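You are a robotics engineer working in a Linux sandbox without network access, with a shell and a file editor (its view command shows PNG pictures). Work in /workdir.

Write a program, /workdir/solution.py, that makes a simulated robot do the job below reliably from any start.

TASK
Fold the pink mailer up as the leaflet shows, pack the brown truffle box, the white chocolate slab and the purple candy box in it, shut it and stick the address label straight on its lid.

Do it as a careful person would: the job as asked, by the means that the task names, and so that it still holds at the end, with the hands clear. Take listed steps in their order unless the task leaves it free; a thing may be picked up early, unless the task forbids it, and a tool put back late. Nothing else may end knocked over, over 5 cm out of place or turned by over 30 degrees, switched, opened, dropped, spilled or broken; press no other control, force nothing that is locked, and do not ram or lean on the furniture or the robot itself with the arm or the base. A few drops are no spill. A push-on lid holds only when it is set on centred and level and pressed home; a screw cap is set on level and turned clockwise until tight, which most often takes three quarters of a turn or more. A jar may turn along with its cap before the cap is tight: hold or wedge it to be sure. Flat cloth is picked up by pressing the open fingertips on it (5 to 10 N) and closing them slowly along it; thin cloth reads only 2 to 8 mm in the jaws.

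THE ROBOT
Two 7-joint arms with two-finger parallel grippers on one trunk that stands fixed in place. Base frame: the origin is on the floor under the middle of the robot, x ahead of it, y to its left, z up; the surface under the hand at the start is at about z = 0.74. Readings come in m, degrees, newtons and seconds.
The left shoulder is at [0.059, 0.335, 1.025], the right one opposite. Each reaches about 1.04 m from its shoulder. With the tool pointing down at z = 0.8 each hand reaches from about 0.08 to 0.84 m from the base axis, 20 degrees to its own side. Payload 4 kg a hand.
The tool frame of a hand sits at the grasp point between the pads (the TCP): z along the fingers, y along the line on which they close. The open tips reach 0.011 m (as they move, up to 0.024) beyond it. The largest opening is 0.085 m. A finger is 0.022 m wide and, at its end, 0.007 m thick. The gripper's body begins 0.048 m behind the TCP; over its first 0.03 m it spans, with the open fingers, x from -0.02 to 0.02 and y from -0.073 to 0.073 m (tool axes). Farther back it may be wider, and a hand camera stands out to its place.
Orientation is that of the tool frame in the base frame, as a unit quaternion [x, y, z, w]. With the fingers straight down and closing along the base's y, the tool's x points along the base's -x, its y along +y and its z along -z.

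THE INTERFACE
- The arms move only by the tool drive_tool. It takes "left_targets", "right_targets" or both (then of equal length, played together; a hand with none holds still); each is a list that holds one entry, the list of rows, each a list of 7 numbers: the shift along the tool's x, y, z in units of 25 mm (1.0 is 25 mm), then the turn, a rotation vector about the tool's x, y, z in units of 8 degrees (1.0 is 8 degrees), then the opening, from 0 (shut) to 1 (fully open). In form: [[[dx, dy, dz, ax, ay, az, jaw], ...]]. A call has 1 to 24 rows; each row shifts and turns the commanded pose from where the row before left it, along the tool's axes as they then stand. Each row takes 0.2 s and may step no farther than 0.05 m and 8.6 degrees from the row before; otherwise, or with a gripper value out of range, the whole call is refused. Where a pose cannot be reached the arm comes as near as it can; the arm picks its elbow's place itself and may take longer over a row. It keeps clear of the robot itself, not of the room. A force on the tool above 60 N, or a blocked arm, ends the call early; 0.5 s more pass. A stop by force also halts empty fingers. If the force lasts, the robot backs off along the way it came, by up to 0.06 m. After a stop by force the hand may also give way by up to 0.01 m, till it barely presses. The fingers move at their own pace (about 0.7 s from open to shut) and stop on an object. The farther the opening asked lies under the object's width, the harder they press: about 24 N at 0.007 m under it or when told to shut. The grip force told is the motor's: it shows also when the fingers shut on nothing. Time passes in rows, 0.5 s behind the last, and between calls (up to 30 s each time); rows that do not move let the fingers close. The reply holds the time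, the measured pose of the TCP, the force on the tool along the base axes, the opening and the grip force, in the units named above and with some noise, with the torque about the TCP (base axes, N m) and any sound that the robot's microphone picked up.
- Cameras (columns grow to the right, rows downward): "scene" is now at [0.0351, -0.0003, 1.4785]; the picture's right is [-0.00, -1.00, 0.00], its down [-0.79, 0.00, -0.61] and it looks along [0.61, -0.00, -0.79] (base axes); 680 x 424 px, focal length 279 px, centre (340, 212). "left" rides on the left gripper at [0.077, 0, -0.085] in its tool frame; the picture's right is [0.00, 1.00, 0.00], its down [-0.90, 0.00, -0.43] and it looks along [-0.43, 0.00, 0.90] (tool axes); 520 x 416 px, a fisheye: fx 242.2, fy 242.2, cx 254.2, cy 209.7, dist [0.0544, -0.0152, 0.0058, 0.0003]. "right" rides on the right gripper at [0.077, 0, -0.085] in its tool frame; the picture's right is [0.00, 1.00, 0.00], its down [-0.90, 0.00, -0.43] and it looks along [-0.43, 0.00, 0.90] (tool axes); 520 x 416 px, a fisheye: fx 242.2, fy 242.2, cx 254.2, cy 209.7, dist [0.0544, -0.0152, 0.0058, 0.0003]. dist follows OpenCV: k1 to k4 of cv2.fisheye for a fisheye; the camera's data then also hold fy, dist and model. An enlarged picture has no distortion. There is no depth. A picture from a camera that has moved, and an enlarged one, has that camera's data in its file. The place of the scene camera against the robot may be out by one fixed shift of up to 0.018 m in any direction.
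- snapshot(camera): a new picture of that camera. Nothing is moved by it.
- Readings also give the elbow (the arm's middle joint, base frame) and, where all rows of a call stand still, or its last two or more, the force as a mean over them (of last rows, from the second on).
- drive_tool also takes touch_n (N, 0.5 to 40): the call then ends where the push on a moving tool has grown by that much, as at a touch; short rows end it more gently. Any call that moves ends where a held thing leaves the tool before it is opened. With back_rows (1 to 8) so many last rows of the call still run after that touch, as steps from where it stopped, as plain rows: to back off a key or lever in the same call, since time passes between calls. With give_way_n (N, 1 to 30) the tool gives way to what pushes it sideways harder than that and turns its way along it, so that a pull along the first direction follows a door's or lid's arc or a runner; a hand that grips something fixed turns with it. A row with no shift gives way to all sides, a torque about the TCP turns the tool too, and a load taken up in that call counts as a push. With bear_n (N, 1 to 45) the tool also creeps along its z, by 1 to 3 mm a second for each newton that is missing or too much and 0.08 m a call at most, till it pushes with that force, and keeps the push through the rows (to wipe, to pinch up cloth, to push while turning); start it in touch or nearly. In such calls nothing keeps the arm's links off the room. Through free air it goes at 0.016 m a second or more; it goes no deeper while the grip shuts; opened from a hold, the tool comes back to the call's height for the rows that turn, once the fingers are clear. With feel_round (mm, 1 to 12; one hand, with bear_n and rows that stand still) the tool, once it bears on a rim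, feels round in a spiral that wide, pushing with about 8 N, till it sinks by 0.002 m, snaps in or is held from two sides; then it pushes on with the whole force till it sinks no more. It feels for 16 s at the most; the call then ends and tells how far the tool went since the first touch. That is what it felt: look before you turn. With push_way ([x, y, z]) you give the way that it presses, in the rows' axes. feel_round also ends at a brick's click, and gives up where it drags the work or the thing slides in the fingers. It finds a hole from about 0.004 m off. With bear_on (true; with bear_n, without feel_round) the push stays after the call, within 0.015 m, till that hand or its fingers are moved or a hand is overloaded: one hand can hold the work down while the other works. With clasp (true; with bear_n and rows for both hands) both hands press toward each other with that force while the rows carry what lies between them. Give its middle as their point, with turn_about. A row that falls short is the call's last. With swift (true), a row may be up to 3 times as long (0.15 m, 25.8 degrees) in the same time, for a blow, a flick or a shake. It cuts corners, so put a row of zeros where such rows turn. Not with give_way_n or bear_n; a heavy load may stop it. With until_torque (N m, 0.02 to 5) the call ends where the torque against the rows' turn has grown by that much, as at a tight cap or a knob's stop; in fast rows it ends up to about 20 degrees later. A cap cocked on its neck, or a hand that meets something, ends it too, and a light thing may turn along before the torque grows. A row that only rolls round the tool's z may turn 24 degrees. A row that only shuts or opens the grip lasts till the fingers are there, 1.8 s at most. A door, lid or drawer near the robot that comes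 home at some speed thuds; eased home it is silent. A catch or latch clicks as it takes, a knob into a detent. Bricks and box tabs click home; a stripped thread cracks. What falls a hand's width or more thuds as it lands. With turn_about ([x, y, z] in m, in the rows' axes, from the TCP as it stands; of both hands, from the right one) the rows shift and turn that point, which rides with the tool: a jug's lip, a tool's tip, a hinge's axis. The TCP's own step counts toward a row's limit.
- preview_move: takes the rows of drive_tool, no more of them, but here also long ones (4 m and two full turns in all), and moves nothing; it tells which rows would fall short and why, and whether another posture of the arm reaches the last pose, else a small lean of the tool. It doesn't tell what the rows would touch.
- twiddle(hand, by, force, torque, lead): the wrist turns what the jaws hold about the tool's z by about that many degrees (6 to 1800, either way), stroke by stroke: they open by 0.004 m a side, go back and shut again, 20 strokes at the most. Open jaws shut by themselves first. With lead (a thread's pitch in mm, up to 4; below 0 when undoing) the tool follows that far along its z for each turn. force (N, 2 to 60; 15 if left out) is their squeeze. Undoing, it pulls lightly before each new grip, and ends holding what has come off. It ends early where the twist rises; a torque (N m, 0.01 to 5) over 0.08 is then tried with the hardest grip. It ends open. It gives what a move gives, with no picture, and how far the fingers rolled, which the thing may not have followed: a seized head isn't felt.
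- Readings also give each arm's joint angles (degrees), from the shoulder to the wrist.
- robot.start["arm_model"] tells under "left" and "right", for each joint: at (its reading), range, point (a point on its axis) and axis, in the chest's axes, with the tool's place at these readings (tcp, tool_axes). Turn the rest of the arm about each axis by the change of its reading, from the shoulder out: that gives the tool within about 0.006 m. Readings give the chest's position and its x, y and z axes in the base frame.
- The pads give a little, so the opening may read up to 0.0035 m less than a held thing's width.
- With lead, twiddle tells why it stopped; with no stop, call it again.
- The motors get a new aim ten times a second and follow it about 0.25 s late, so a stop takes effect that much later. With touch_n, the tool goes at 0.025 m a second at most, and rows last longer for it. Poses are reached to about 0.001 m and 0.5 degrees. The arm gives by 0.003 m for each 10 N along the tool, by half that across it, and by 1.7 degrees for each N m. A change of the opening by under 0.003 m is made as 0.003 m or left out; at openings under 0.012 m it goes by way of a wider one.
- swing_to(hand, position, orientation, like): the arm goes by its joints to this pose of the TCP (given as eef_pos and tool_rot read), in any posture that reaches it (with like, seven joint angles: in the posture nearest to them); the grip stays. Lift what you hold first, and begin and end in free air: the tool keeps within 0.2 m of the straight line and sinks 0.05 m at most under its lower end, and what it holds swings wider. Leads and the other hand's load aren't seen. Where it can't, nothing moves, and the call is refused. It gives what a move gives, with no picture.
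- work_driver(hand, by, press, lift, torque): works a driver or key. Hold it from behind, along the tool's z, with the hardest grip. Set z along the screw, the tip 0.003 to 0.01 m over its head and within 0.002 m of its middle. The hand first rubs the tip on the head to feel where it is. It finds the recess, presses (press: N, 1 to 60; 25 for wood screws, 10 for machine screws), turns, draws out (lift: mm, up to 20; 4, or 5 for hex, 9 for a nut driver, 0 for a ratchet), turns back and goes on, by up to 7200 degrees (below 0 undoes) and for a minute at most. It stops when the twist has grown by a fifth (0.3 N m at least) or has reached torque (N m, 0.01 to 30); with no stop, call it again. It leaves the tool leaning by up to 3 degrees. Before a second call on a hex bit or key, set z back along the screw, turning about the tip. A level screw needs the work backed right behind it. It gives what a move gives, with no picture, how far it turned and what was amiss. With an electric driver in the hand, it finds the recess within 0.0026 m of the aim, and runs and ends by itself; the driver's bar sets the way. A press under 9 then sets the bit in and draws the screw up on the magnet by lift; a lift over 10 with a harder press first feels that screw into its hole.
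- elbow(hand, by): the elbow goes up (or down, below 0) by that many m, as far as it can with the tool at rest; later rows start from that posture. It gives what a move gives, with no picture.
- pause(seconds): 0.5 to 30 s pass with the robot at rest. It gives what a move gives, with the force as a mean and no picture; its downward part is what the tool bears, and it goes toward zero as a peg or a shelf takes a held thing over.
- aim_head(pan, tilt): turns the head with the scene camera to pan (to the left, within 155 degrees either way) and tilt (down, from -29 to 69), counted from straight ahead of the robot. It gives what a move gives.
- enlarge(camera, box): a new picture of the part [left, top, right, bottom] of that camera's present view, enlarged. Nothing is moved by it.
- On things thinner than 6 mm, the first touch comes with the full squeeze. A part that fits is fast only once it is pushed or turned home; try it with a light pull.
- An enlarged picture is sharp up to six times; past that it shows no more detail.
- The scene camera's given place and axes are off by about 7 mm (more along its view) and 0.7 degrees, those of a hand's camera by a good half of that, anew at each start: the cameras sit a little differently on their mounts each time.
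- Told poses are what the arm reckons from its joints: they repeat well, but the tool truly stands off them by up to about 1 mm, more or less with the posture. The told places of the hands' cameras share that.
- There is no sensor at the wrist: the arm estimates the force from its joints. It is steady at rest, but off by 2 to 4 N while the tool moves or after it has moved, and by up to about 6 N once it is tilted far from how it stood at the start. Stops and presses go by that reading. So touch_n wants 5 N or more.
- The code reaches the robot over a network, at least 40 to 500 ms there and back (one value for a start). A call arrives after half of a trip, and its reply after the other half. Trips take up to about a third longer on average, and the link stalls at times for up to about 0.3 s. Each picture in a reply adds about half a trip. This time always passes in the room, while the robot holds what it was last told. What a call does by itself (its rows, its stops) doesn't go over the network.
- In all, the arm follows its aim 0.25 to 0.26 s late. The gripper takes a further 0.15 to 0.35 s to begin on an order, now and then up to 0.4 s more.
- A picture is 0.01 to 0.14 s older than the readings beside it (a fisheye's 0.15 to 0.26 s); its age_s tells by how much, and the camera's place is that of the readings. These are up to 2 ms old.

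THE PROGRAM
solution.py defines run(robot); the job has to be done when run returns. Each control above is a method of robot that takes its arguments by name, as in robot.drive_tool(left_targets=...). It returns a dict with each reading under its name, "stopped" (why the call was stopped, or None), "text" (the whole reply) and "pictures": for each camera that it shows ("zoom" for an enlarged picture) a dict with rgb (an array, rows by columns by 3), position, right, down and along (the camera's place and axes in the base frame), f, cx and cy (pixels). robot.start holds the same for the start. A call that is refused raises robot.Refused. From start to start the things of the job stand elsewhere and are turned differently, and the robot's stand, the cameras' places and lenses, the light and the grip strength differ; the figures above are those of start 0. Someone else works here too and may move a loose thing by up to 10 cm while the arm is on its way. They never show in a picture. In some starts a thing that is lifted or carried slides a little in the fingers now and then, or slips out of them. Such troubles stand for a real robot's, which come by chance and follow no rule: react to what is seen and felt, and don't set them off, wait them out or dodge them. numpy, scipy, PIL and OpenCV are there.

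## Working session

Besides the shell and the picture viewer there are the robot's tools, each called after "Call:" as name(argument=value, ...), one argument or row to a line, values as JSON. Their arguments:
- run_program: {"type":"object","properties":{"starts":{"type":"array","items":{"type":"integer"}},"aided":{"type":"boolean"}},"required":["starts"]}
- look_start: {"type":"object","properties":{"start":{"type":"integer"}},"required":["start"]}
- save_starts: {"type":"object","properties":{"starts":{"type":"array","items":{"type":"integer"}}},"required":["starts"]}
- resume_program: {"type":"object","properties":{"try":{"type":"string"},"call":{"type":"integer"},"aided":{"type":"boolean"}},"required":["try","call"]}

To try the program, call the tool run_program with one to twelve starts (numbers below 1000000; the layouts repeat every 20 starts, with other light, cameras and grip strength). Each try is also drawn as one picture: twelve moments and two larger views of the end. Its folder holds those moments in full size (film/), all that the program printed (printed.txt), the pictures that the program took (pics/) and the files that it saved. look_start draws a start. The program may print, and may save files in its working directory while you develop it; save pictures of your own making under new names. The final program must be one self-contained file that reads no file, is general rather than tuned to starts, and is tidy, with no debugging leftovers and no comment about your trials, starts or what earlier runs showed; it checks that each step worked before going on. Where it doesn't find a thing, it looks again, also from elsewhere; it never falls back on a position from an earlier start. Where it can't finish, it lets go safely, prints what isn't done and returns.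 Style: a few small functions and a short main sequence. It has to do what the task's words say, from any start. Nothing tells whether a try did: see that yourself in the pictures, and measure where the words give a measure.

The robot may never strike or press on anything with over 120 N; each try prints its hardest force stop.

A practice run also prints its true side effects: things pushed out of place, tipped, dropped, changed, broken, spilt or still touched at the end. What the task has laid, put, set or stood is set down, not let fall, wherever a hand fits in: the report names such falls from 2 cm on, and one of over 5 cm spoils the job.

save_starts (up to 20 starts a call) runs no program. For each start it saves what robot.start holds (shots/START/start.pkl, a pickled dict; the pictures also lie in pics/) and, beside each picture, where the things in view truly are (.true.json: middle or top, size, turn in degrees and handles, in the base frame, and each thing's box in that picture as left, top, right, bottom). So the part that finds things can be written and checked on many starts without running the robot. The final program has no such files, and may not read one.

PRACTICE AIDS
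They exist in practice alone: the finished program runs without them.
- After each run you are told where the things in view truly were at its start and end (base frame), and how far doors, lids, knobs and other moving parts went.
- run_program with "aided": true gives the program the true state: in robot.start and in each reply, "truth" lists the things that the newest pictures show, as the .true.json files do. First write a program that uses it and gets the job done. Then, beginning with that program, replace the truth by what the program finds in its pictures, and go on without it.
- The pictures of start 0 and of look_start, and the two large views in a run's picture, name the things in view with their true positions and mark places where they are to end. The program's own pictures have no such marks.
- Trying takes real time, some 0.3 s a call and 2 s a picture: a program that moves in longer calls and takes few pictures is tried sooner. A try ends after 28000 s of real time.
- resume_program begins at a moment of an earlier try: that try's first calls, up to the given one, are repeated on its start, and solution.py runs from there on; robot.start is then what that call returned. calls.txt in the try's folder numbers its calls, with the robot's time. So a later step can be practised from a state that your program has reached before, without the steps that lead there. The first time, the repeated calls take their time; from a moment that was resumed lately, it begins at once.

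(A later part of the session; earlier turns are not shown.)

```bash
cd /workdir && cat src/a_motion.py && cat src/b_fold.py
```

```text
import re

import cv2
import numpy as np
from scipy.spatial.transform import Rotation

HANDS = ("left", "right")
DOWN = np.diag([-1.0, 1.0, -1.0])
TIP = 0.024                                   # shut fingertips beyond the TCP
OPEN = 0.085
SIDE = {"left": 1, "right": -1}
POSTURE = [-10, 25, -40, 85, 15, 80, 55]      # elbow up and out, wrist far from its stops
LOWEST_ROLL = {"left": -40.0, "right": -320.0}  # each wrist rolls through one turn from here


class Failed(Exception):
    """A step did not work and cannot be mended."""


def vec(*a):
    return np.array(a, float)


def unit(deg):
    return vec(np.cos(np.radians(deg)), np.sin(np.radians(deg)), 0)


def turn(axis, deg):
    return Rotation.from_rotvec(np.radians(deg) * np.asarray(axis, float)).as_matrix()


def rz(deg):
    return turn((0, 0, 1), deg)


def wrap(deg, period=360):
    return (deg + period / 2) % period - period / 2


def other(hand):
    return HANDS[hand == "left"]


def attitude(roll, lean=0.0, toward=0.0):
    """Tool pointing down, rolled about the vertical, its wrist then leant toward an azimuth."""
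    return turn(unit(toward + 90), lean) @ rz(roll) @ DOWN


def split_attitude(hand, R):
    """The lean (rotation vector) and the roll of an attitude, in degrees."""
    axis = np.cross((0, 0, 1), -R[:, 2])
    lean = axis / (np.linalg.norm(axis) + 1e-12) * np.degrees(np.arccos(np.clip(-R[2, 2], -1, 1)))
    flat = turn(lean, -1) @ R @ DOWN
    low = LOWEST_ROLL[hand]
    return lean, (np.degrees(np.arctan2(flat[1, 0], flat[0, 0])) - low) % 360 + low


def finger_reach(width):
    """How far the fingertips reach beyond the TCP at an opening."""
    return float(np.interp(width, [0, .02, .034, .05, .065, .075, .085],
                           [.024, .0238, .023, .0208, .0176, .0147, .011]))


def strain(hand, wrist):
    """How far a wrist is from the span of distances to its shoulder in which the arm moves freely."""
    reach = np.linalg.norm(wrist - (0.059, 0.335 * SIDE[hand], 1.025))
    return max(0.29 - reach, 0, reach - 0.69)


def wrist_at(pose):
    return pose[0] - 0.334 * pose[1][:, 2]


class Frame:
    """A level frame on the board; it turns poses given in it into base-frame poses."""

    def __init__(self, origin, yaw):
        self.origin, self.yaw, self.R = np.array(origin, float), yaw, rz(yaw)

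    def point(self, *p):
        return self.origin + self.R @ vec(*p)

    def local(self, p):
        return (np.asarray(p) - self.origin) @ self.R

    def pose(self, p, R, width=None, spot=(0, 0, TIP)):
        """The pose that puts a spot of the tool (its shut tip, by default) at p."""
        R = self.R @ R
        return self.point(*p) + R @ (vec(0, 0, TIP) - spot), R, width


class Arms:
    """Moves the hands through poses (tip point, attitude, opening) and keeps the readings."""

    def __init__(self, robot):
        self.robot, self.read, self.aim = robot, {}, {}
        self.note(robot.pause(seconds=0.5))
        for hand in HANDS:
            self.aim[hand] = (self.tip(hand), self.rot(hand), min(OPEN, self.width(hand)))

    def note(self, reply):
        self.read.update(reply)
        return reply

    def rot(self, hand):
        return Rotation.from_quat(self.read[hand + "_tool_rot"]).as_matrix()

    def tip(self, hand):
        return self.read[hand + "_eef_pos"] + TIP * self.rot(hand)[:, 2]

    def width(self, hand):
        return self.read[hand + "_gripper_width"]

    def force(self, hand):
        return vec(*self.read[hand + "_contact_force"])

    def steps(self, hand, way, step, swing):
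        out, (p, R, width) = [], self.aim[hand]
        for goal in way:
            p1, R1, width = (new if new is not None else old for new, old in zip(goal, (p, R, width)))
            (lean, roll), (lean1, roll1) = split_attitude(hand, R), split_attitude(hand, R1)
            angle = np.hypot(np.linalg.norm(lean1 - lean), roll1 - roll)
            n = int(np.ceil(max(np.linalg.norm(p1 - p) / step, angle / swing, 1) - 1e-6))
            for t in np.arange(1, n + 1) / n:
                out.append((p + t * (p1 - p),
                            turn(lean + t * (lean1 - lean), 1) @ rz(roll + t * (roll1 - roll)) @ DOWN, width))
            p, R = p1, R1
        return out

    def rows(self, hand, steps):
        out = []
        for p1, R1, width in steps:
            p, R, _ = self.aim[hand]
            shift = R.T @ (p1 - TIP * R1[:, 2] - p + TIP * R[:, 2]) / 0.025
            spin = Rotation.from_matrix(R.T @ R1).as_rotvec(degrees=True) / 8
            out.append([float(x) for x in (*shift, *spin, width / OPEN)])
            self.aim[hand] = (p1, R1, width)
        return out

    def move(self, ways, step=0.04, carrying=False, **options):
        """Plays a list of poses for each hand named; tells whether they all ran to their end."""
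        swing = 20 if options.get("swift") else 7.5
        plans = {hand: self.steps(hand, way, step, swing) for hand, way in ways.items()}
        count = max(map(len, plans.values()))
        plans = {hand: plan + plan[-1:] * (count - len(plan)) for hand, plan in plans.items()}
        for first in range(0, count, 24):
            targets = {hand + "_targets": [self.rows(hand, plan[first:first + 24])] for hand, plan in plans.items()}
            reply = self.note(self.robot.drive_tool(**targets, **options))
            halted = [h for h in HANDS if reply["stopped"] or h + " hand out of reach" in reply["text"]]
            for hand in halted:
                self.aim[hand] = (self.tip(hand), self.rot(hand), self.aim[hand][2])
            if "left the tool" in (reply["stopped"] or "") and not carrying:
                row = first + int(re.search(r"row (\d+)", reply["stopped"]).group(1)) - 1
                return self.move({hand: plan[row:] for hand, plan in plans.items()}, step, **options)
            if halted:
                return False
        return True

    def go(self, hand, *way, **options):
        return self.move({hand: way}, **options)

    def settle(self, hand, pose):
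        """Swings a hand to a pose, its arm into the posture from which all later poses can be reached."""
        p, R, _ = pose
        self.note(self.robot.swing_to(hand=hand, position=(p - TIP * R[:, 2]).tolist(),
                                      orientation=Rotation.from_matrix(R).as_quat().tolist(), like=POSTURE))
        self.aim[hand] = (self.tip(hand), self.rot(hand), self.aim[hand][2])

    def grip(self, hand, width):
        self.go(hand, (None, None, width))
        return self.width(hand)

    def shifted(self, hand, by, width=None):
        return self.aim[hand][0] + by, None, width

    def backed(self, hand, by, width=None):
        """The present pose, drawn back along the fingers."""
        return self.shifted(hand, -by * self.aim[hand][1][:, 2], width)


# The mailer's frame: origin under the middle of its floor, x toward the lid, y to the left.
CARD = 0.003
HALF_X, HALF_Y = 0.0565, 0.093        # hinges round the floor
WALL, BACK, LID, FLAP = 0.0625, 0.0635, 0.109, 0.056
OUTER, RIM, INNER = 0.063, 0.007, 0.061
EAR_Y, WING_Y = 0.090, 0.082
SCOOP = 0.05                          # opening while one finger works on an edge

HOME = Frame((0, 0, 0), 0)

# Room that the card, and a hand at work on it, take on the board: rectangles (x0, y0, x1, y1).
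BLANK = [(-0.1, -0.14, 0.116, 0.14), (-0.057, -0.227, 0.057, 0.227), (0.12, -0.135, 0.21, 0.135),
         (0.2, -0.078, 0.285, 0.078)]
FLAP_ROOM = BLANK + [(0.28, 0.03, 0.335, 0.06), (-0.16, -0.12, -0.1, 0.0)]
SIDE_ROOM = {"left": [(-0.057, -0.227, 0.057, 0.227), (-0.035, 0.2, -0.005, 0.278), (-0.11, 0.09, 0.11, 0.19)],
             "right": [(-0.057, -0.227, 0.057, 0.1), (-0.05, -0.36, 0.01, -0.2), (-0.11, -0.31, 0.13, -0.09)]}


class Hinge(Frame):
    """A level crease: x runs out along the flat panel; lean is outward, roll is +-90 (jaws across it)."""

    def __init__(self, box, x, y, outward, roll):
        super().__init__(box.point(x, y, CARD / 2), box.yaw + outward)
        self.roll = roll

    def at(self, xz, lean, width, spot=(0, 0, TIP)):
        return self.pose((xz[0], 0, xz[1]), attitude(self.roll, lean), width, spot)

    def pad(self, xz, lean, depth=0.0, width=SCOOP, finger=1):
        """The pad of the outer finger (or the inner one, -1) at xz, that far up from its tip."""
        return self.at(xz, lean, width, (0, -finger * np.sign(self.roll) * width / 2, finger_reach(width) - depth))

    def pinch(self, angle, radius=0.03, width=0.0, base=(0, 0)):
        return self.at(base + polar(radius, angle), 90 - angle, width)

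    def behind(self, angle, lean, gap=0.0, radius=0.05):
        """The shut fingertip against the outside of the panel, when that stands at this angle."""
        back, up = (np.interp(angle, [90, 170], ends) for ends in ([0.0075, 0.002], [0.005, 0.001]))
        return self.at(polar(radius, angle) + polar(back + gap, angle - 90), lean, 0, (0, 0, TIP - up))


def polar(radius, deg):
    return radius * unit(deg)[:2]


def stay(pose, seconds):
    return [pose] * round(seconds / 0.2)


def fly(arms, ways):
    """Quick moves through free air."""
    return arms.move({hand: [*way, way[-1]] for hand, way in ways.items()}, step=0.1, swift=True)


def raised(pose, by):
    return (pose[0] + (0, 0, by), *pose[1:])


def parked(hand):
    side = SIDE[hand]
    return vec(0.52, 0.40 * side, 0.97), attitude(135 * side), None


def pressing(pose):
    """The rows that bring a shut fingertip down on the card and load it."""
    return [raised(pose, z) for z in (0.012, 0.002, -0.008)]


def let_go(arms, hand, back=0.045):
    return [*stay((None, None, 0.03), 0.8), arms.backed(hand, back)]


def roomy(scene, shape, x, y, yaw, turns=(0,), poses=()):
    """The place near a wanted one where a shape keeps clear of the things about and the hands reach their poses."""
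    things, shape = scene.obstacles(), np.array(shape)

    def cost(box):
        local = box.local(things)[:, None, :2]
        clear = np.maximum(shape[:, :2] - local, local - shape[:, 2:]).max(axis=2).min()
        short = sum(strain(hand, box.point(*wrist_at(pose))) + max(0, scene.middle[0] - 0.215 - box.point(*pose[0])[0])
                    for hand, pose in poses)
        return np.linalg.norm(box.origin[:2] - (x, y)) + 0.002 * abs(box.yaw - yaw) + 4 * short - 12 * min(clear, 0.012)
    shifts = np.arange(-0.1, 0.101, 0.01)
    return min((Frame((x + dx, y + dy, scene.top), yaw + by) for dx in shifts for dy in shifts for by in turns), key=cost)


def way_to(scene, shape, box, goal):
    """Places by which the card slides and turns to a goal."""
    count = int(abs(goal.yaw - box.yaw) / 15) + 2
    return [roomy(scene, shape, *(box.origin + t * (goal.origin - box.origin))[:2], box.yaw + t * (goal.yaw - box.yaw))
            for t in np.arange(1, count) / count] + [goal]


def lift_edge(arms, hand, hinge, length, push, hold=None):
    """Pushes on a flat panel's edge and takes it up by friction, which leaves it bent up."""
    floor, reach = -CARD / 2 - 0.001, length - push
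    start = hinge.pad((length + 0.007, floor), 8)
    arms.move({hand: [raised(start, z) for z in (0.009, 0.003, 0)], **({other(hand): pressing(hold)} if hold else {})})
    arms.go(hand, hinge.pad((reach, floor), 8),
            *[hinge.pad(polar(reach, t) * (1, 1.05) - (0, CARD / 2), 8) for t in (5, 10, 16, 23, 30, 37, 44, 51)], step=0.007)
    arms.log("lift")  #dev
    return arms.force(hand) @ hinge.R @ (1, 0, 0.5) > 5


def scoop(arms, hand, hinge, length, angle):
    """Gets a finger under a lifted panel, raises it to an angle and pinches it."""
    lean = max(90 - angle - 2, 20)
    under = [hinge.pad(polar(length - 0.0025, t), max(min(lean, 78 - t), 90 - angle - 2), np.interp(t, [20, 70], [0.014, 0.026]))
             for t in np.linspace(20, angle - 12, 2 + (angle > 60) * 3)]
    arms.go(hand, hinge.pad((length - 0.011, 0.044), 14), hinge.pad((length + 0.008, 0.028), (14 + lean) / 2),
            hinge.pad((length + 0.005, 0.006), lean), *under,
            hinge.pinch(angle, length - 0.028, 0.02), *stay(hinge.pinch(angle, length - 0.028), 0.6), step=0.02)
    arms.log("pinch")  #dev
    return arms.width(hand) > 0.0015


def side_hold(box, x, y):
    """The right hand's shut tip on the near side panel, leaning out, and toward the lid if it is short of room."""
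    poses = [box.pose((x, y, 0), attitude(-90, lean, toward), 0) for lean, toward in ((26, 90), (28, 70), (31, 55))]
    return min(poses, key=lambda pose: strain("right", wrist_at(pose)))


def swung_lid(box, wall, lid, flap):
    """The hand that pinches the flap, for angles of the back wall, the lid and the flap."""
    return Hinge(box, HALF_X, 0.045, 0, 90).pinch(wall + lid + flap, FLAP - 0.028, 0, polar(BACK, wall) + polar(LID, wall + lid))


def turn_blank(arms, scene, box):
    """Raises the front wall, and by it turns the blank till its lid lies to the left."""
    box = Frame(box.origin, 90 + wrap(box.yaw - 90))
    hand = min(HANDS[::-1], key=lambda hand: strain(hand, wrist_at(Hinge(box, -HALF_X, 0, 180, 90).pad((WALL, 0), 20)))
               + 0.01 * (hand == "right" and not -20 < box.yaw < 120))
    roll = min((-90, 90), key=lambda roll: max(abs(yaw + 180 + roll - 360 * (hand == "right" or roll > 0) - 150 * SIDE[hand])
                                               for yaw in (box.yaw, 90)))
    holder, y = other(hand), 0.03 * SIDE[hand]
    toward = box.yaw + np.clip(wrap(90 * SIDE[holder] - box.yaw), -90, 90)
    hold = box.point(0.01, y, 0) + 0.01 * unit(toward), attitude(toward, 47, toward), 0
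    hinge = Hinge(box, -HALF_X, y, 180, roll)
    start = hinge.pad((WALL + 0.007, 0), 8)
    arms.expect("FW LFE RFE")  #dev
    fly(arms, {holder: [raised(hold, 0.12), raised(hold, 0.03)], hand: [raised(start, 0.15), raised(start, 0.03)]})
    if not (lift_edge(arms, hand, hinge, WALL, 0.011, hold) and scoop(arms, hand, hinge, WALL, 76)):
        raise Failed("no hold on the front wall")
    fly(arms, {holder: [arms.backed(holder, 0.06), parked(holder)]})
    poses = [("left", swung_lid(HOME, 92, 10, -2)), ("right", HOME.pose((-0.015, 0.15, 0), attitude(-90, 28, 70))),
             ("right", front_grip(HOME, "right", 70)), (hand, Hinge(HOME, -HALF_X, y, 180, roll).pinch(88))]
    goal = roomy(scene, FLAP_ROOM, 0.55, scene.middle[1] - 0.06, 90, (-20, -10, 0, 10), poses)
    places = way_to(scene, BLANK, box, goal)
    arms.expect_none(places, BLANK)  #dev

    def pinch(place, angle):
        return Hinge(place, -HALF_X, y, 180, roll).pinch(angle, WALL - 0.028)
    arms.go(hand, pinch(box, 104), *[pinch(place, 104) for place in places], *stay(pinch(goal, 104), 2.6 - 0.4 * len(places)),
            pinch(goal, 88), *stay((None, None, 0.03), 0.8), raised(pinch(goal, 88)[:2] + (0.03,), 0.06), step=0.03)
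    arms.log("turned")  #dev
    return Frame(goal.point(0.015, 0, 0), goal.yaw)


def raise_back(arms, box):
    """Takes the lid up by its flap, then creases the back wall so far over that it stays upright."""
    y, hold = 0.045, side_hold(box, *arms.variant(hold=(-0.03, 0.115)))
    flap, back = Hinge(box, HALF_X + BACK + LID, y, 0, 90), Hinge(box, HALF_X, y, 0, 90)
    start = flap.pad((FLAP + 0.007, 0), 8)
    arms.expect("TF L BW LLW RLW LBE RBE", FW=60)  #dev
    fly(arms, {"right": [raised(hold, 0.10), raised(hold, 0.03)], "left": [raised(start, 0.12), raised(start, 0.03)]})
    if not (lift_edge(arms, "left", flap, FLAP, 0.009, hold) and scoop(arms, "left", flap, FLAP, 48)):
        raise Failed("no hold on the flap")
    arms.go("left", *[swung_lid(box, 92 * t, 10 * min(1, 4 * t), 48 - 50 * t) for t in np.linspace(0, 1, 13)[1:]],
            *stay(swung_lid(box, 92, 10, -2), 2.0))
    arms.log("swing")  #dev
    arms.sweep((60,75,92), "right")  #dev
    arms.go("left", *[swung_lid(box, wall, 10, 0) for wall in (82, 73, 64)], *stay((None, None, 0.03), 0.8))
    hold = side_hold(box, -0.015, 0.15)
    arms.expect("", BW=56, TF=10)  #dev
    fly(arms, {"left": [arms.backed("left", 0.05), back.at((0.23, 0.2), 45, 0), back.at((0.17, 0.095), 63, 0)],
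               "right": [arms.shifted("right", (0, 0, 0.025)), raised(hold, 0.02)]})
    arms.log("rest1")  #dev

    def behind(angle, gap=0.0):
        return back.behind(angle, np.interp(angle, [60, 90, 140, 170], [64, 52, 26, 10]), gap)
    arms.move({"left": [behind(55, 0.01)], "right": pressing(hold)})
    arms.sweep(range(60, 171, 10), "right")  #dev
    peak = arms.variant(peak=168)
    arms.go("left", *[behind(t) for t in np.linspace(60, peak, 13)])
    arms.log("peak")  #dev
    arms.go("left", *stay(behind(peak), 4.8))
    arms.log("held")  #dev
    arms.go("left", *[behind(t) for t in np.linspace(peak, 90, 7)[1:]], back.at((0.08, 0.08), 50, 0))
    arms.log("rest")  #dev
    arms.expect("", BW=90, L=0, FW=60, LBE=-20, RBE=-20)  #dev


def front_grip(box, hand, angle=90, width=0.0, back=0.0, load=0.0):
    """A hand on the front wall, on its own side of the notch and leaning to that side."""
    side = SIDE[hand]
    R = turn((0, 1, 0), angle - 90) @ attitude(90 * side, 23, 90 * side)
    x, z = polar(0.038 - load, angle)
    return box.pose(vec(-HALF_X - x, 0.048 * side, z + CARD / 2) - back * R[:, 2], R, width)


def take_front(arms, scene, box, hand, angle):
    """Pinches the front wall, slides the box by it to where the other hand has room, and holds it down there."""
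    side, worker = SIDE[hand], other(hand)
    arms.expect("FW")  #dev
    arms.go(hand, front_grip(box, hand, angle, 0.035), *stay(front_grip(box, hand, angle), 1.0))
    arms.log("pinch")  #dev
    if arms.width(hand) < 0.0015:
        raise Failed("no hold on the front wall")
    poses = [(hand, front_grip(HOME, hand)), (worker, HOME.pose((0.02, -0.06 * side, 0.02), attitude(0, 34, -145 * side))),
             (worker, HOME.pose((-0.09, -0.12 * side, 0.02), attitude(0, 20, -90 * side))),
             (worker, HOME.pose((-0.02, -0.08 * side, 0.1), attitude(0, 14, 90 * side)))]
    goal = roomy(scene, SIDE_ROOM[worker], 0.45, scene.middle[1] + 0.035 + 0.055 * side, -6 * side, (0, -9 * side, 6 * side), poses)
    shape = BLANK[:2] if hand == "right" else SIDE_ROOM[worker][:1]
    places = way_to(scene, shape, box, goal)
    arms.expect_none(places, shape)  #dev
    arms.go(hand, *[front_grip(place, hand) for place in places], front_grip(goal, hand, load=0.008), step=0.03)
    arms.log("carried")  #dev
    return goal


def fold_ears(arms, box, hand):
    """Turns in the two ears on a hand's side, each so far that it springs back to a right angle."""
    side = SIDE[hand]

    def behind(end, angle, gap=0.0):
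        along, across = turn((0, 0, end * side), angle) @ (0, side, 0), turn((0, 0, end * side), angle) @ (end, 0, 0)
        c, s = np.abs(unit(angle)[:2])
        p = vec(end * HALF_X, side * EAR_Y, 0.023) + 0.038 * along + (CARD / 2 + 0.011 * c + 0.0065 * s + gap) * across
        lean, toward = (np.interp(angle, [70, 110, 160], v) for v in ([52, 40, 34], [92, 125, 145])) if end > 0 else (20, 90)
        return box.pose(p, attitude(12 * side, lean, toward * side), 0, (0, 0, TIP - 0.004))
    arms.expect("FW")  #dev
    fly(arms, {hand: [box.pose((0.09, 0.22 * side, 0.1), attitude(35 * side, 40, 90 * side), 0),
                      box.pose((0.11, 0.16 * side, 0.05), attitude(20 * side, 52, 90 * side), 0)]})
    for end in (1, -1):
        name = hand[0].upper() + "FB"[end > 0] + "E"  #dev
        arms.expect("FW " + name)  #dev
        arms.go(hand, behind(end, -28, 0.008), *[behind(end, t) for t in np.linspace(-20, 158 + 8 * (end > 0), 10)])
        arms.log("ear", [hand])  #dev
        arms.go(hand, *stay(behind(end, 158), 2.2), *[behind(end, t) for t in (120, 90, 60)],
                box.pose((0, 0.17 * side, 0.04), attitude(12 * side, 30, 90 * side), 0),
                *[box.pose((-0.1, 0.17 * side, 0.035), attitude(12 * side, 20, 90 * side), 0)] * (end > 0))
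        arms.expect("FW", **{name: 88})  #dev
        arms.log("eared", [hand])  #dev


def roll_side(arms, box, hand):
    """Raises a side wall, rolls its inner half over the ears and squeezes it till its tabs hold."""
    side, x = SIDE[hand], -0.02
    inner, outer = (Hinge(box, x, side * y, 90 * side, -90 * side) for y in (HALF_Y + OUTER + RIM, HALF_Y))
    start = inner.pad((INNER + 0.007, 0), 8)
    c = hand[0].upper()  #dev
    arms.expect(f"FW {c}IW {c}WT {c}OW")  #dev
    arms.go(hand, raised(start, 0.04), raised(start, 0.02), step=0.045)
    if not (lift_edge(arms, hand, inner, INNER, 0.009) and scoop(arms, hand, inner, INNER, 48)):
        raise Failed("no hold on the side wall")

    def swung(wall, panel):
        return outer.pinch(panel, INNER - 0.028, 0, polar(OUTER + RIM - 0.004 * min(1, wall / 30), wall))
    arms.go(hand, *[swung(t, np.interp(t, [0, 45, 90], [48, 90, 105])) for t in np.linspace(0, 90, 11)[1:]],
            *stay(swung(90, 105), 1.0), swung(75, 96), swung(60, 85), *stay((None, None, 0.03), 0.8))
    arms.log("up", [hand])  #dev
    arms.go(hand, arms.backed(hand, 0.045), outer.at((0.1, 0.14), 20, 0))
    arms.expect(f"FW {c}IW", **{c + "OW": 45, c + "IW": 18})  #dev
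    arms.go(hand, outer.at((0.12, 0.07), 45, 0), outer.behind(35, 52, 0.008))
    arms.expect(f"FW {c}IW {c}WT {c}OW {c}FE")  #dev
    arms.go(hand, *[outer.behind(t, np.interp(t, [40, 90], [52, 20])) for t in (45, 55, 65, 75, 85, 90)],
            *[outer.pad((0.007, z), 22, 0, width, -1) for z, width in ((0.06, 0.012), (0.066, 0.03), (0.072, 0.045), (0.076, 0.05), (0.078, 0.05))])
    arms.log("outer", [hand])  #dev
    over = (((-0.008, 0.088), 26, 0.05), ((-0.025, 0.088), 30, 0.05), ((-0.038, 0.076), 30, 0.05), ((-0.042, 0.062), 22, 0.049))
    down = (((-0.039, 0.046), 13, 0.0435), ((-0.03, 0.032), 6, 0.034), ((-0.018, 0.023), 2, 0.021))
    arms.go(hand, *[outer.pad(xz, lean, 0, width, -1) for xz, lean, width in over], step=0.012)
    arms.log("over", [hand])  #dev
    arms.go(hand, *[outer.pad(xz, lean, 0, width, -1) for xz, lean, width in down], step=0.008)
    arms.log("down", [hand])  #dev
    arms.go(hand, *[outer.at((-RIM / 2, 0.02), 0, width) for width in (0.012, 0.004, 0, 0, 0)])
    arms.log("squeeze", [hand])  #dev
    locked = arms.width(hand) < 0.013
    arms.go(hand, *stay((None, None, 0.03), 0.8), outer.at((-RIM / 2, 0.10), 0, 0.03))
    arms.log("locked", [hand])  #dev
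    arms.expect("FW", **{c + "OW": 90, c + "IW": 90, c + "WT": 90})  #dev
    if not locked:
        raise Failed("a side wall did not lock")


def fold_box(arms, scene):
    box = scene.find_box(turn_blank(arms, scene, scene.find_box()))
    raise_back(arms, box)
    box = scene.find_box(box)
    fly(arms, {"left": [box.pose((0.24, 0.06, 0.16), attitude(90, 25, 0), 0)],
               "right": [arms.backed("right", 0.07), front_grip(box, "right", 70, 0.035, 0.08), front_grip(box, "right", 70, 0.035, 0.045)]})
    arms.settle("left", parked("left"))
    box = scene.find_box(take_front(arms, scene, box, "right", 70))
    fold_ears(arms, box, "left")
    roll_side(arms, scene.find_box(box), "left")
    box = scene.find_box(box)
    arms.move({"right": let_go(arms, "right", 0.06), "left": [box.pose((-0.04, 0.09, 0.13), attitude(40, 15, 90), 0.035)]})
    fly(arms, {"right": [box.pose((-0.03, -0.2, 0.14), attitude(-20, 20, -90), 0)], "left": [front_grip(box, "left", 85, 0.035, 0.07)]})
    box = scene.find_box(take_front(arms, scene, box, "left", 85))
    fold_ears(arms, box, "right")
    roll_side(arms, scene.find_box(box), "right")
    return scene.find_box(box)
```

```bash
cd /workdir && cat dev/dbg.py dev/e5.py mk.sh dev/aim.py
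```

```text
# ---------------- development helpers (truth) ----------------
ZB=0.748; RESUME=None; VARIANTS={}
ITEMS_T=('brown truffle box','white chocolate slab','purple candy box')
def _proj(c,P):
    d=np.asarray(P,float)-c['position']; z=d@c['along']
    return np.stack([c['cx']+c['f']*(d@c['right'])/z,c['cy']+c['f']*(d@c['down'])/z],-1)
class Dev(Arms):
    def __init__(s,robot):
        s.T={}; s.fake=type(robot).__name__=='Fake'; s.ang={}; s.tr(robot.start); super().__init__(robot)
        if RESUME and not s.fake:
            for h,(p,q,w) in RESUME.items(): s.aim[h]=(vec(*p),Rotation.from_quat(q).as_matrix(),w)
        r=robot.snapshot(camera='scene'); s.tr(r); s.cam=r['pictures']['scene']; s.setM()
        s.key=tuple(np.round(s.T['brown truffle box']['centre'][:2],2)) if 'brown truffle box' in s.T else None
    def variant(s,**k):
        (n,v),=k.items(); v=VARIANTS.get(s.key,{}).get(n,v); print('variant',n,v); return v
    def note(s,r):
        super().note(r); s.tr(r)
        if s.fake: return r
        open('aims.txt','a').write(repr((round(r['clock'],1),{h:(p.round(5).tolist(),Rotation.from_matrix(R).as_quat().round(6).tolist(),float(w)) for h,(p,R,w) in s.aim.items()}))+'\n')
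        open('joints.txt','a').write('%.1f %s %s\n'%(r['clock'],np.round(r['left_joint angles']).astype(int).tolist(),np.round(r['right_joint angles']).astype(int).tolist()))
        notes=[l for l in r['text'].split('\n') if l and not l.startswith(('stops so far','clock','left_','right_','chest','head','left joints','right joints'))]
        if notes: s.out('NOTE t%.0f'%r['clock'],' | '.join(notes)[:260], [np.round(s.read[h+'_joint angles']).tolist() for h in HANDS if h+' hand out' in r['text']])
        return r
    def out(s,*a):
        if s.fake: print(*a)
        else: print(*a,file=open('log.txt','a'))
    def tr(s,r):
        s.now={t['name']:t for t in r.get('truth',[])}; s.T.update(s.now)
    def setM(s,expect=None):
        if s.fake and hasattr(s,'box'):
            s.box=expect or s.box; return s.box
        m=s.T['pink mailer']; yaw=wrap(m['yaw']+90)
        s.box=Frame((*m['centre'][:2],ZB),yaw); return s.box
    def see(s,tag='',at=(0.03,0,0.05),r=0.2):
        P=s.box.point(*at); u=_proj(s.cam,P); k=r*s.cam['f']/((P-s.cam['position'])@s.cam['along'])
        s.tr(s.robot.enlarge(camera='scene',box=[int(u[0]-k),int(u[1]-k*.7),int(u[0]+k),int(u[1]+k*.7)]))
    def snap(s,cam): s.tr(s.robot.snapshot(camera=cam))
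    def log(s,tag,hands=HANDS):
        o=['%-8s'%tag,'t%.0f'%s.read['clock']]
        for h in hands:
            if np.linalg.norm(s.tip(h)-s.box.origin)<0.4: o+=[h[0],'%.0f,%.0f,%.0f'%tuple(s.box.local(s.tip(h))*1000),'F%.0f,%.0f,%.0f'%tuple(s.force(h)@s.box.R),'w%.1f'%(s.width(h)*1000)]
        m=s.now.get('pink mailer')
        if m: o+=['| d%.0f,%.0f,%.0f'%tuple(s.box.local(m['centre'])*1000),'y%.0f'%wrap(m['yaw']+90-s.box.yaw),'tilt%s'%m.get('tilt')]
        o+=[''.join(w[0] for w in n.split()[2:]).upper()+'=%.0f'%t['now'] for n,t in sorted(s.now.items()) if 'now' in t and (abs(t['now'])>3 or 'back wall' in n)]
        s.out(*o)
    def expect(s,skip='',**ang):
        s.ang={**s.ang,**ang}; s.skip=skip
        if s.fake: s.robot.expect(s.box,s.ang,skip.split())
    def expect_none(s,places,shape):
        s.out('way',[(*np.round(p.origin[:2],3).tolist(),round(p.yaw)) for p in places[::max(1,len(places)-1)]])
        if s.fake: s.robot.pan={}; s.robot.slide(places,shape)
    def sweep(s,angles,hand):
        if s.fake:
            for b in angles: s.expect('TF L BW' if b>200 else '',BW=b,L=0); s.robot.check('sweep%d'%b,[hand])
            s.expect('TF L BW LLW RLW LBE RBE')
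class TrueScene:
    def __init__(s,arms):
        s.a=arms; s.top=ZB; T=arms.T
        s.middle=vec(*T['parcel board']['centre'][:2]) if 'parcel board' in T else vec(*T['address label']['centre'][:2])+(0.047,0.32)
    def obstacles(s):
        P=[(s.middle[0]+0.26,s.middle[1]+y,0) for y in np.arange(-.3,.3,.03)]; T=s.a.T
        for n in ITEMS_T:
            F=Frame(T[n]['centre'],T[n]['yaw']); P+=[F.point(x*T[n]['size'][0],y*T[n]['size'][1],0) for x in (-.5,0,.5) for y in (-.5,.5)]
        P+=[(s.middle[0]+.011+x,s.middle[1]-.32+y,0) for x in (-.06,-.03,0,.03,.06) for y in (-.06,-.03,0,.03,.06)]
        return np.array(P)
    def find_box(s,guess=None): return s.a.setM(guess)
def run(robot):
    a=Dev(robot)
    for h in ('left','right','scene'):
        if not a.fake and not all(n in a.T for n in (*ITEMS_T,'address label')): a.snap(h)
    sc=TrueScene(a)
    for h in HANDS:
        a.settle(h,(vec(0.5,0.25*SIDE[h],1.0),attitude(90*SIDE[h],15,90*SIDE[h]),None)); a.log('settled')
    for h in HANDS: a.snap(h)
    try:
        fold_box(a,sc)
        a.go('left',*let_go(a,'left',0.07)); fly(a,{h:[parked(h)] for h in HANDS}); a.log('end')
    except Failed as e:
        print('FAILED',e)
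    a.see(r=0.22)
VARIANTS={(0.53, 0.32): {'hold': (-0.015, 0.15)}, (0.34, 0.34): {'hold': (-0.015, 0.15)}, (0.52, 0.28): {'peak': 146}, (0.62, 0.18): {'peak': 156}}
#!/bin/bash
cd /workdir; cat src/a_motion.py src/b_fold.py dev/dbg.py "$@" > solution.py; python3 -c "import ast;ast.parse(open('solution.py').read())"
import sys,glob
# python3 dev/aim.py <run> <call>  -> appends the commanded poses at that call to solution.py
d=sorted(glob.glob('runs/'+sys.argv[1]+'*'))[-1]
t=[float(l.split()[1]) for l in open(d+'/calls.txt') if l.split()[0]==sys.argv[2]][0]
A=[eval(l) for l in open(d+'/aims.txt')]
a=[x for x in A if x[0]<=t+0.25][-1]
open('solution.py','a').write('\nRESUME=%r\n'%a[1]); print(t,a[0])
```

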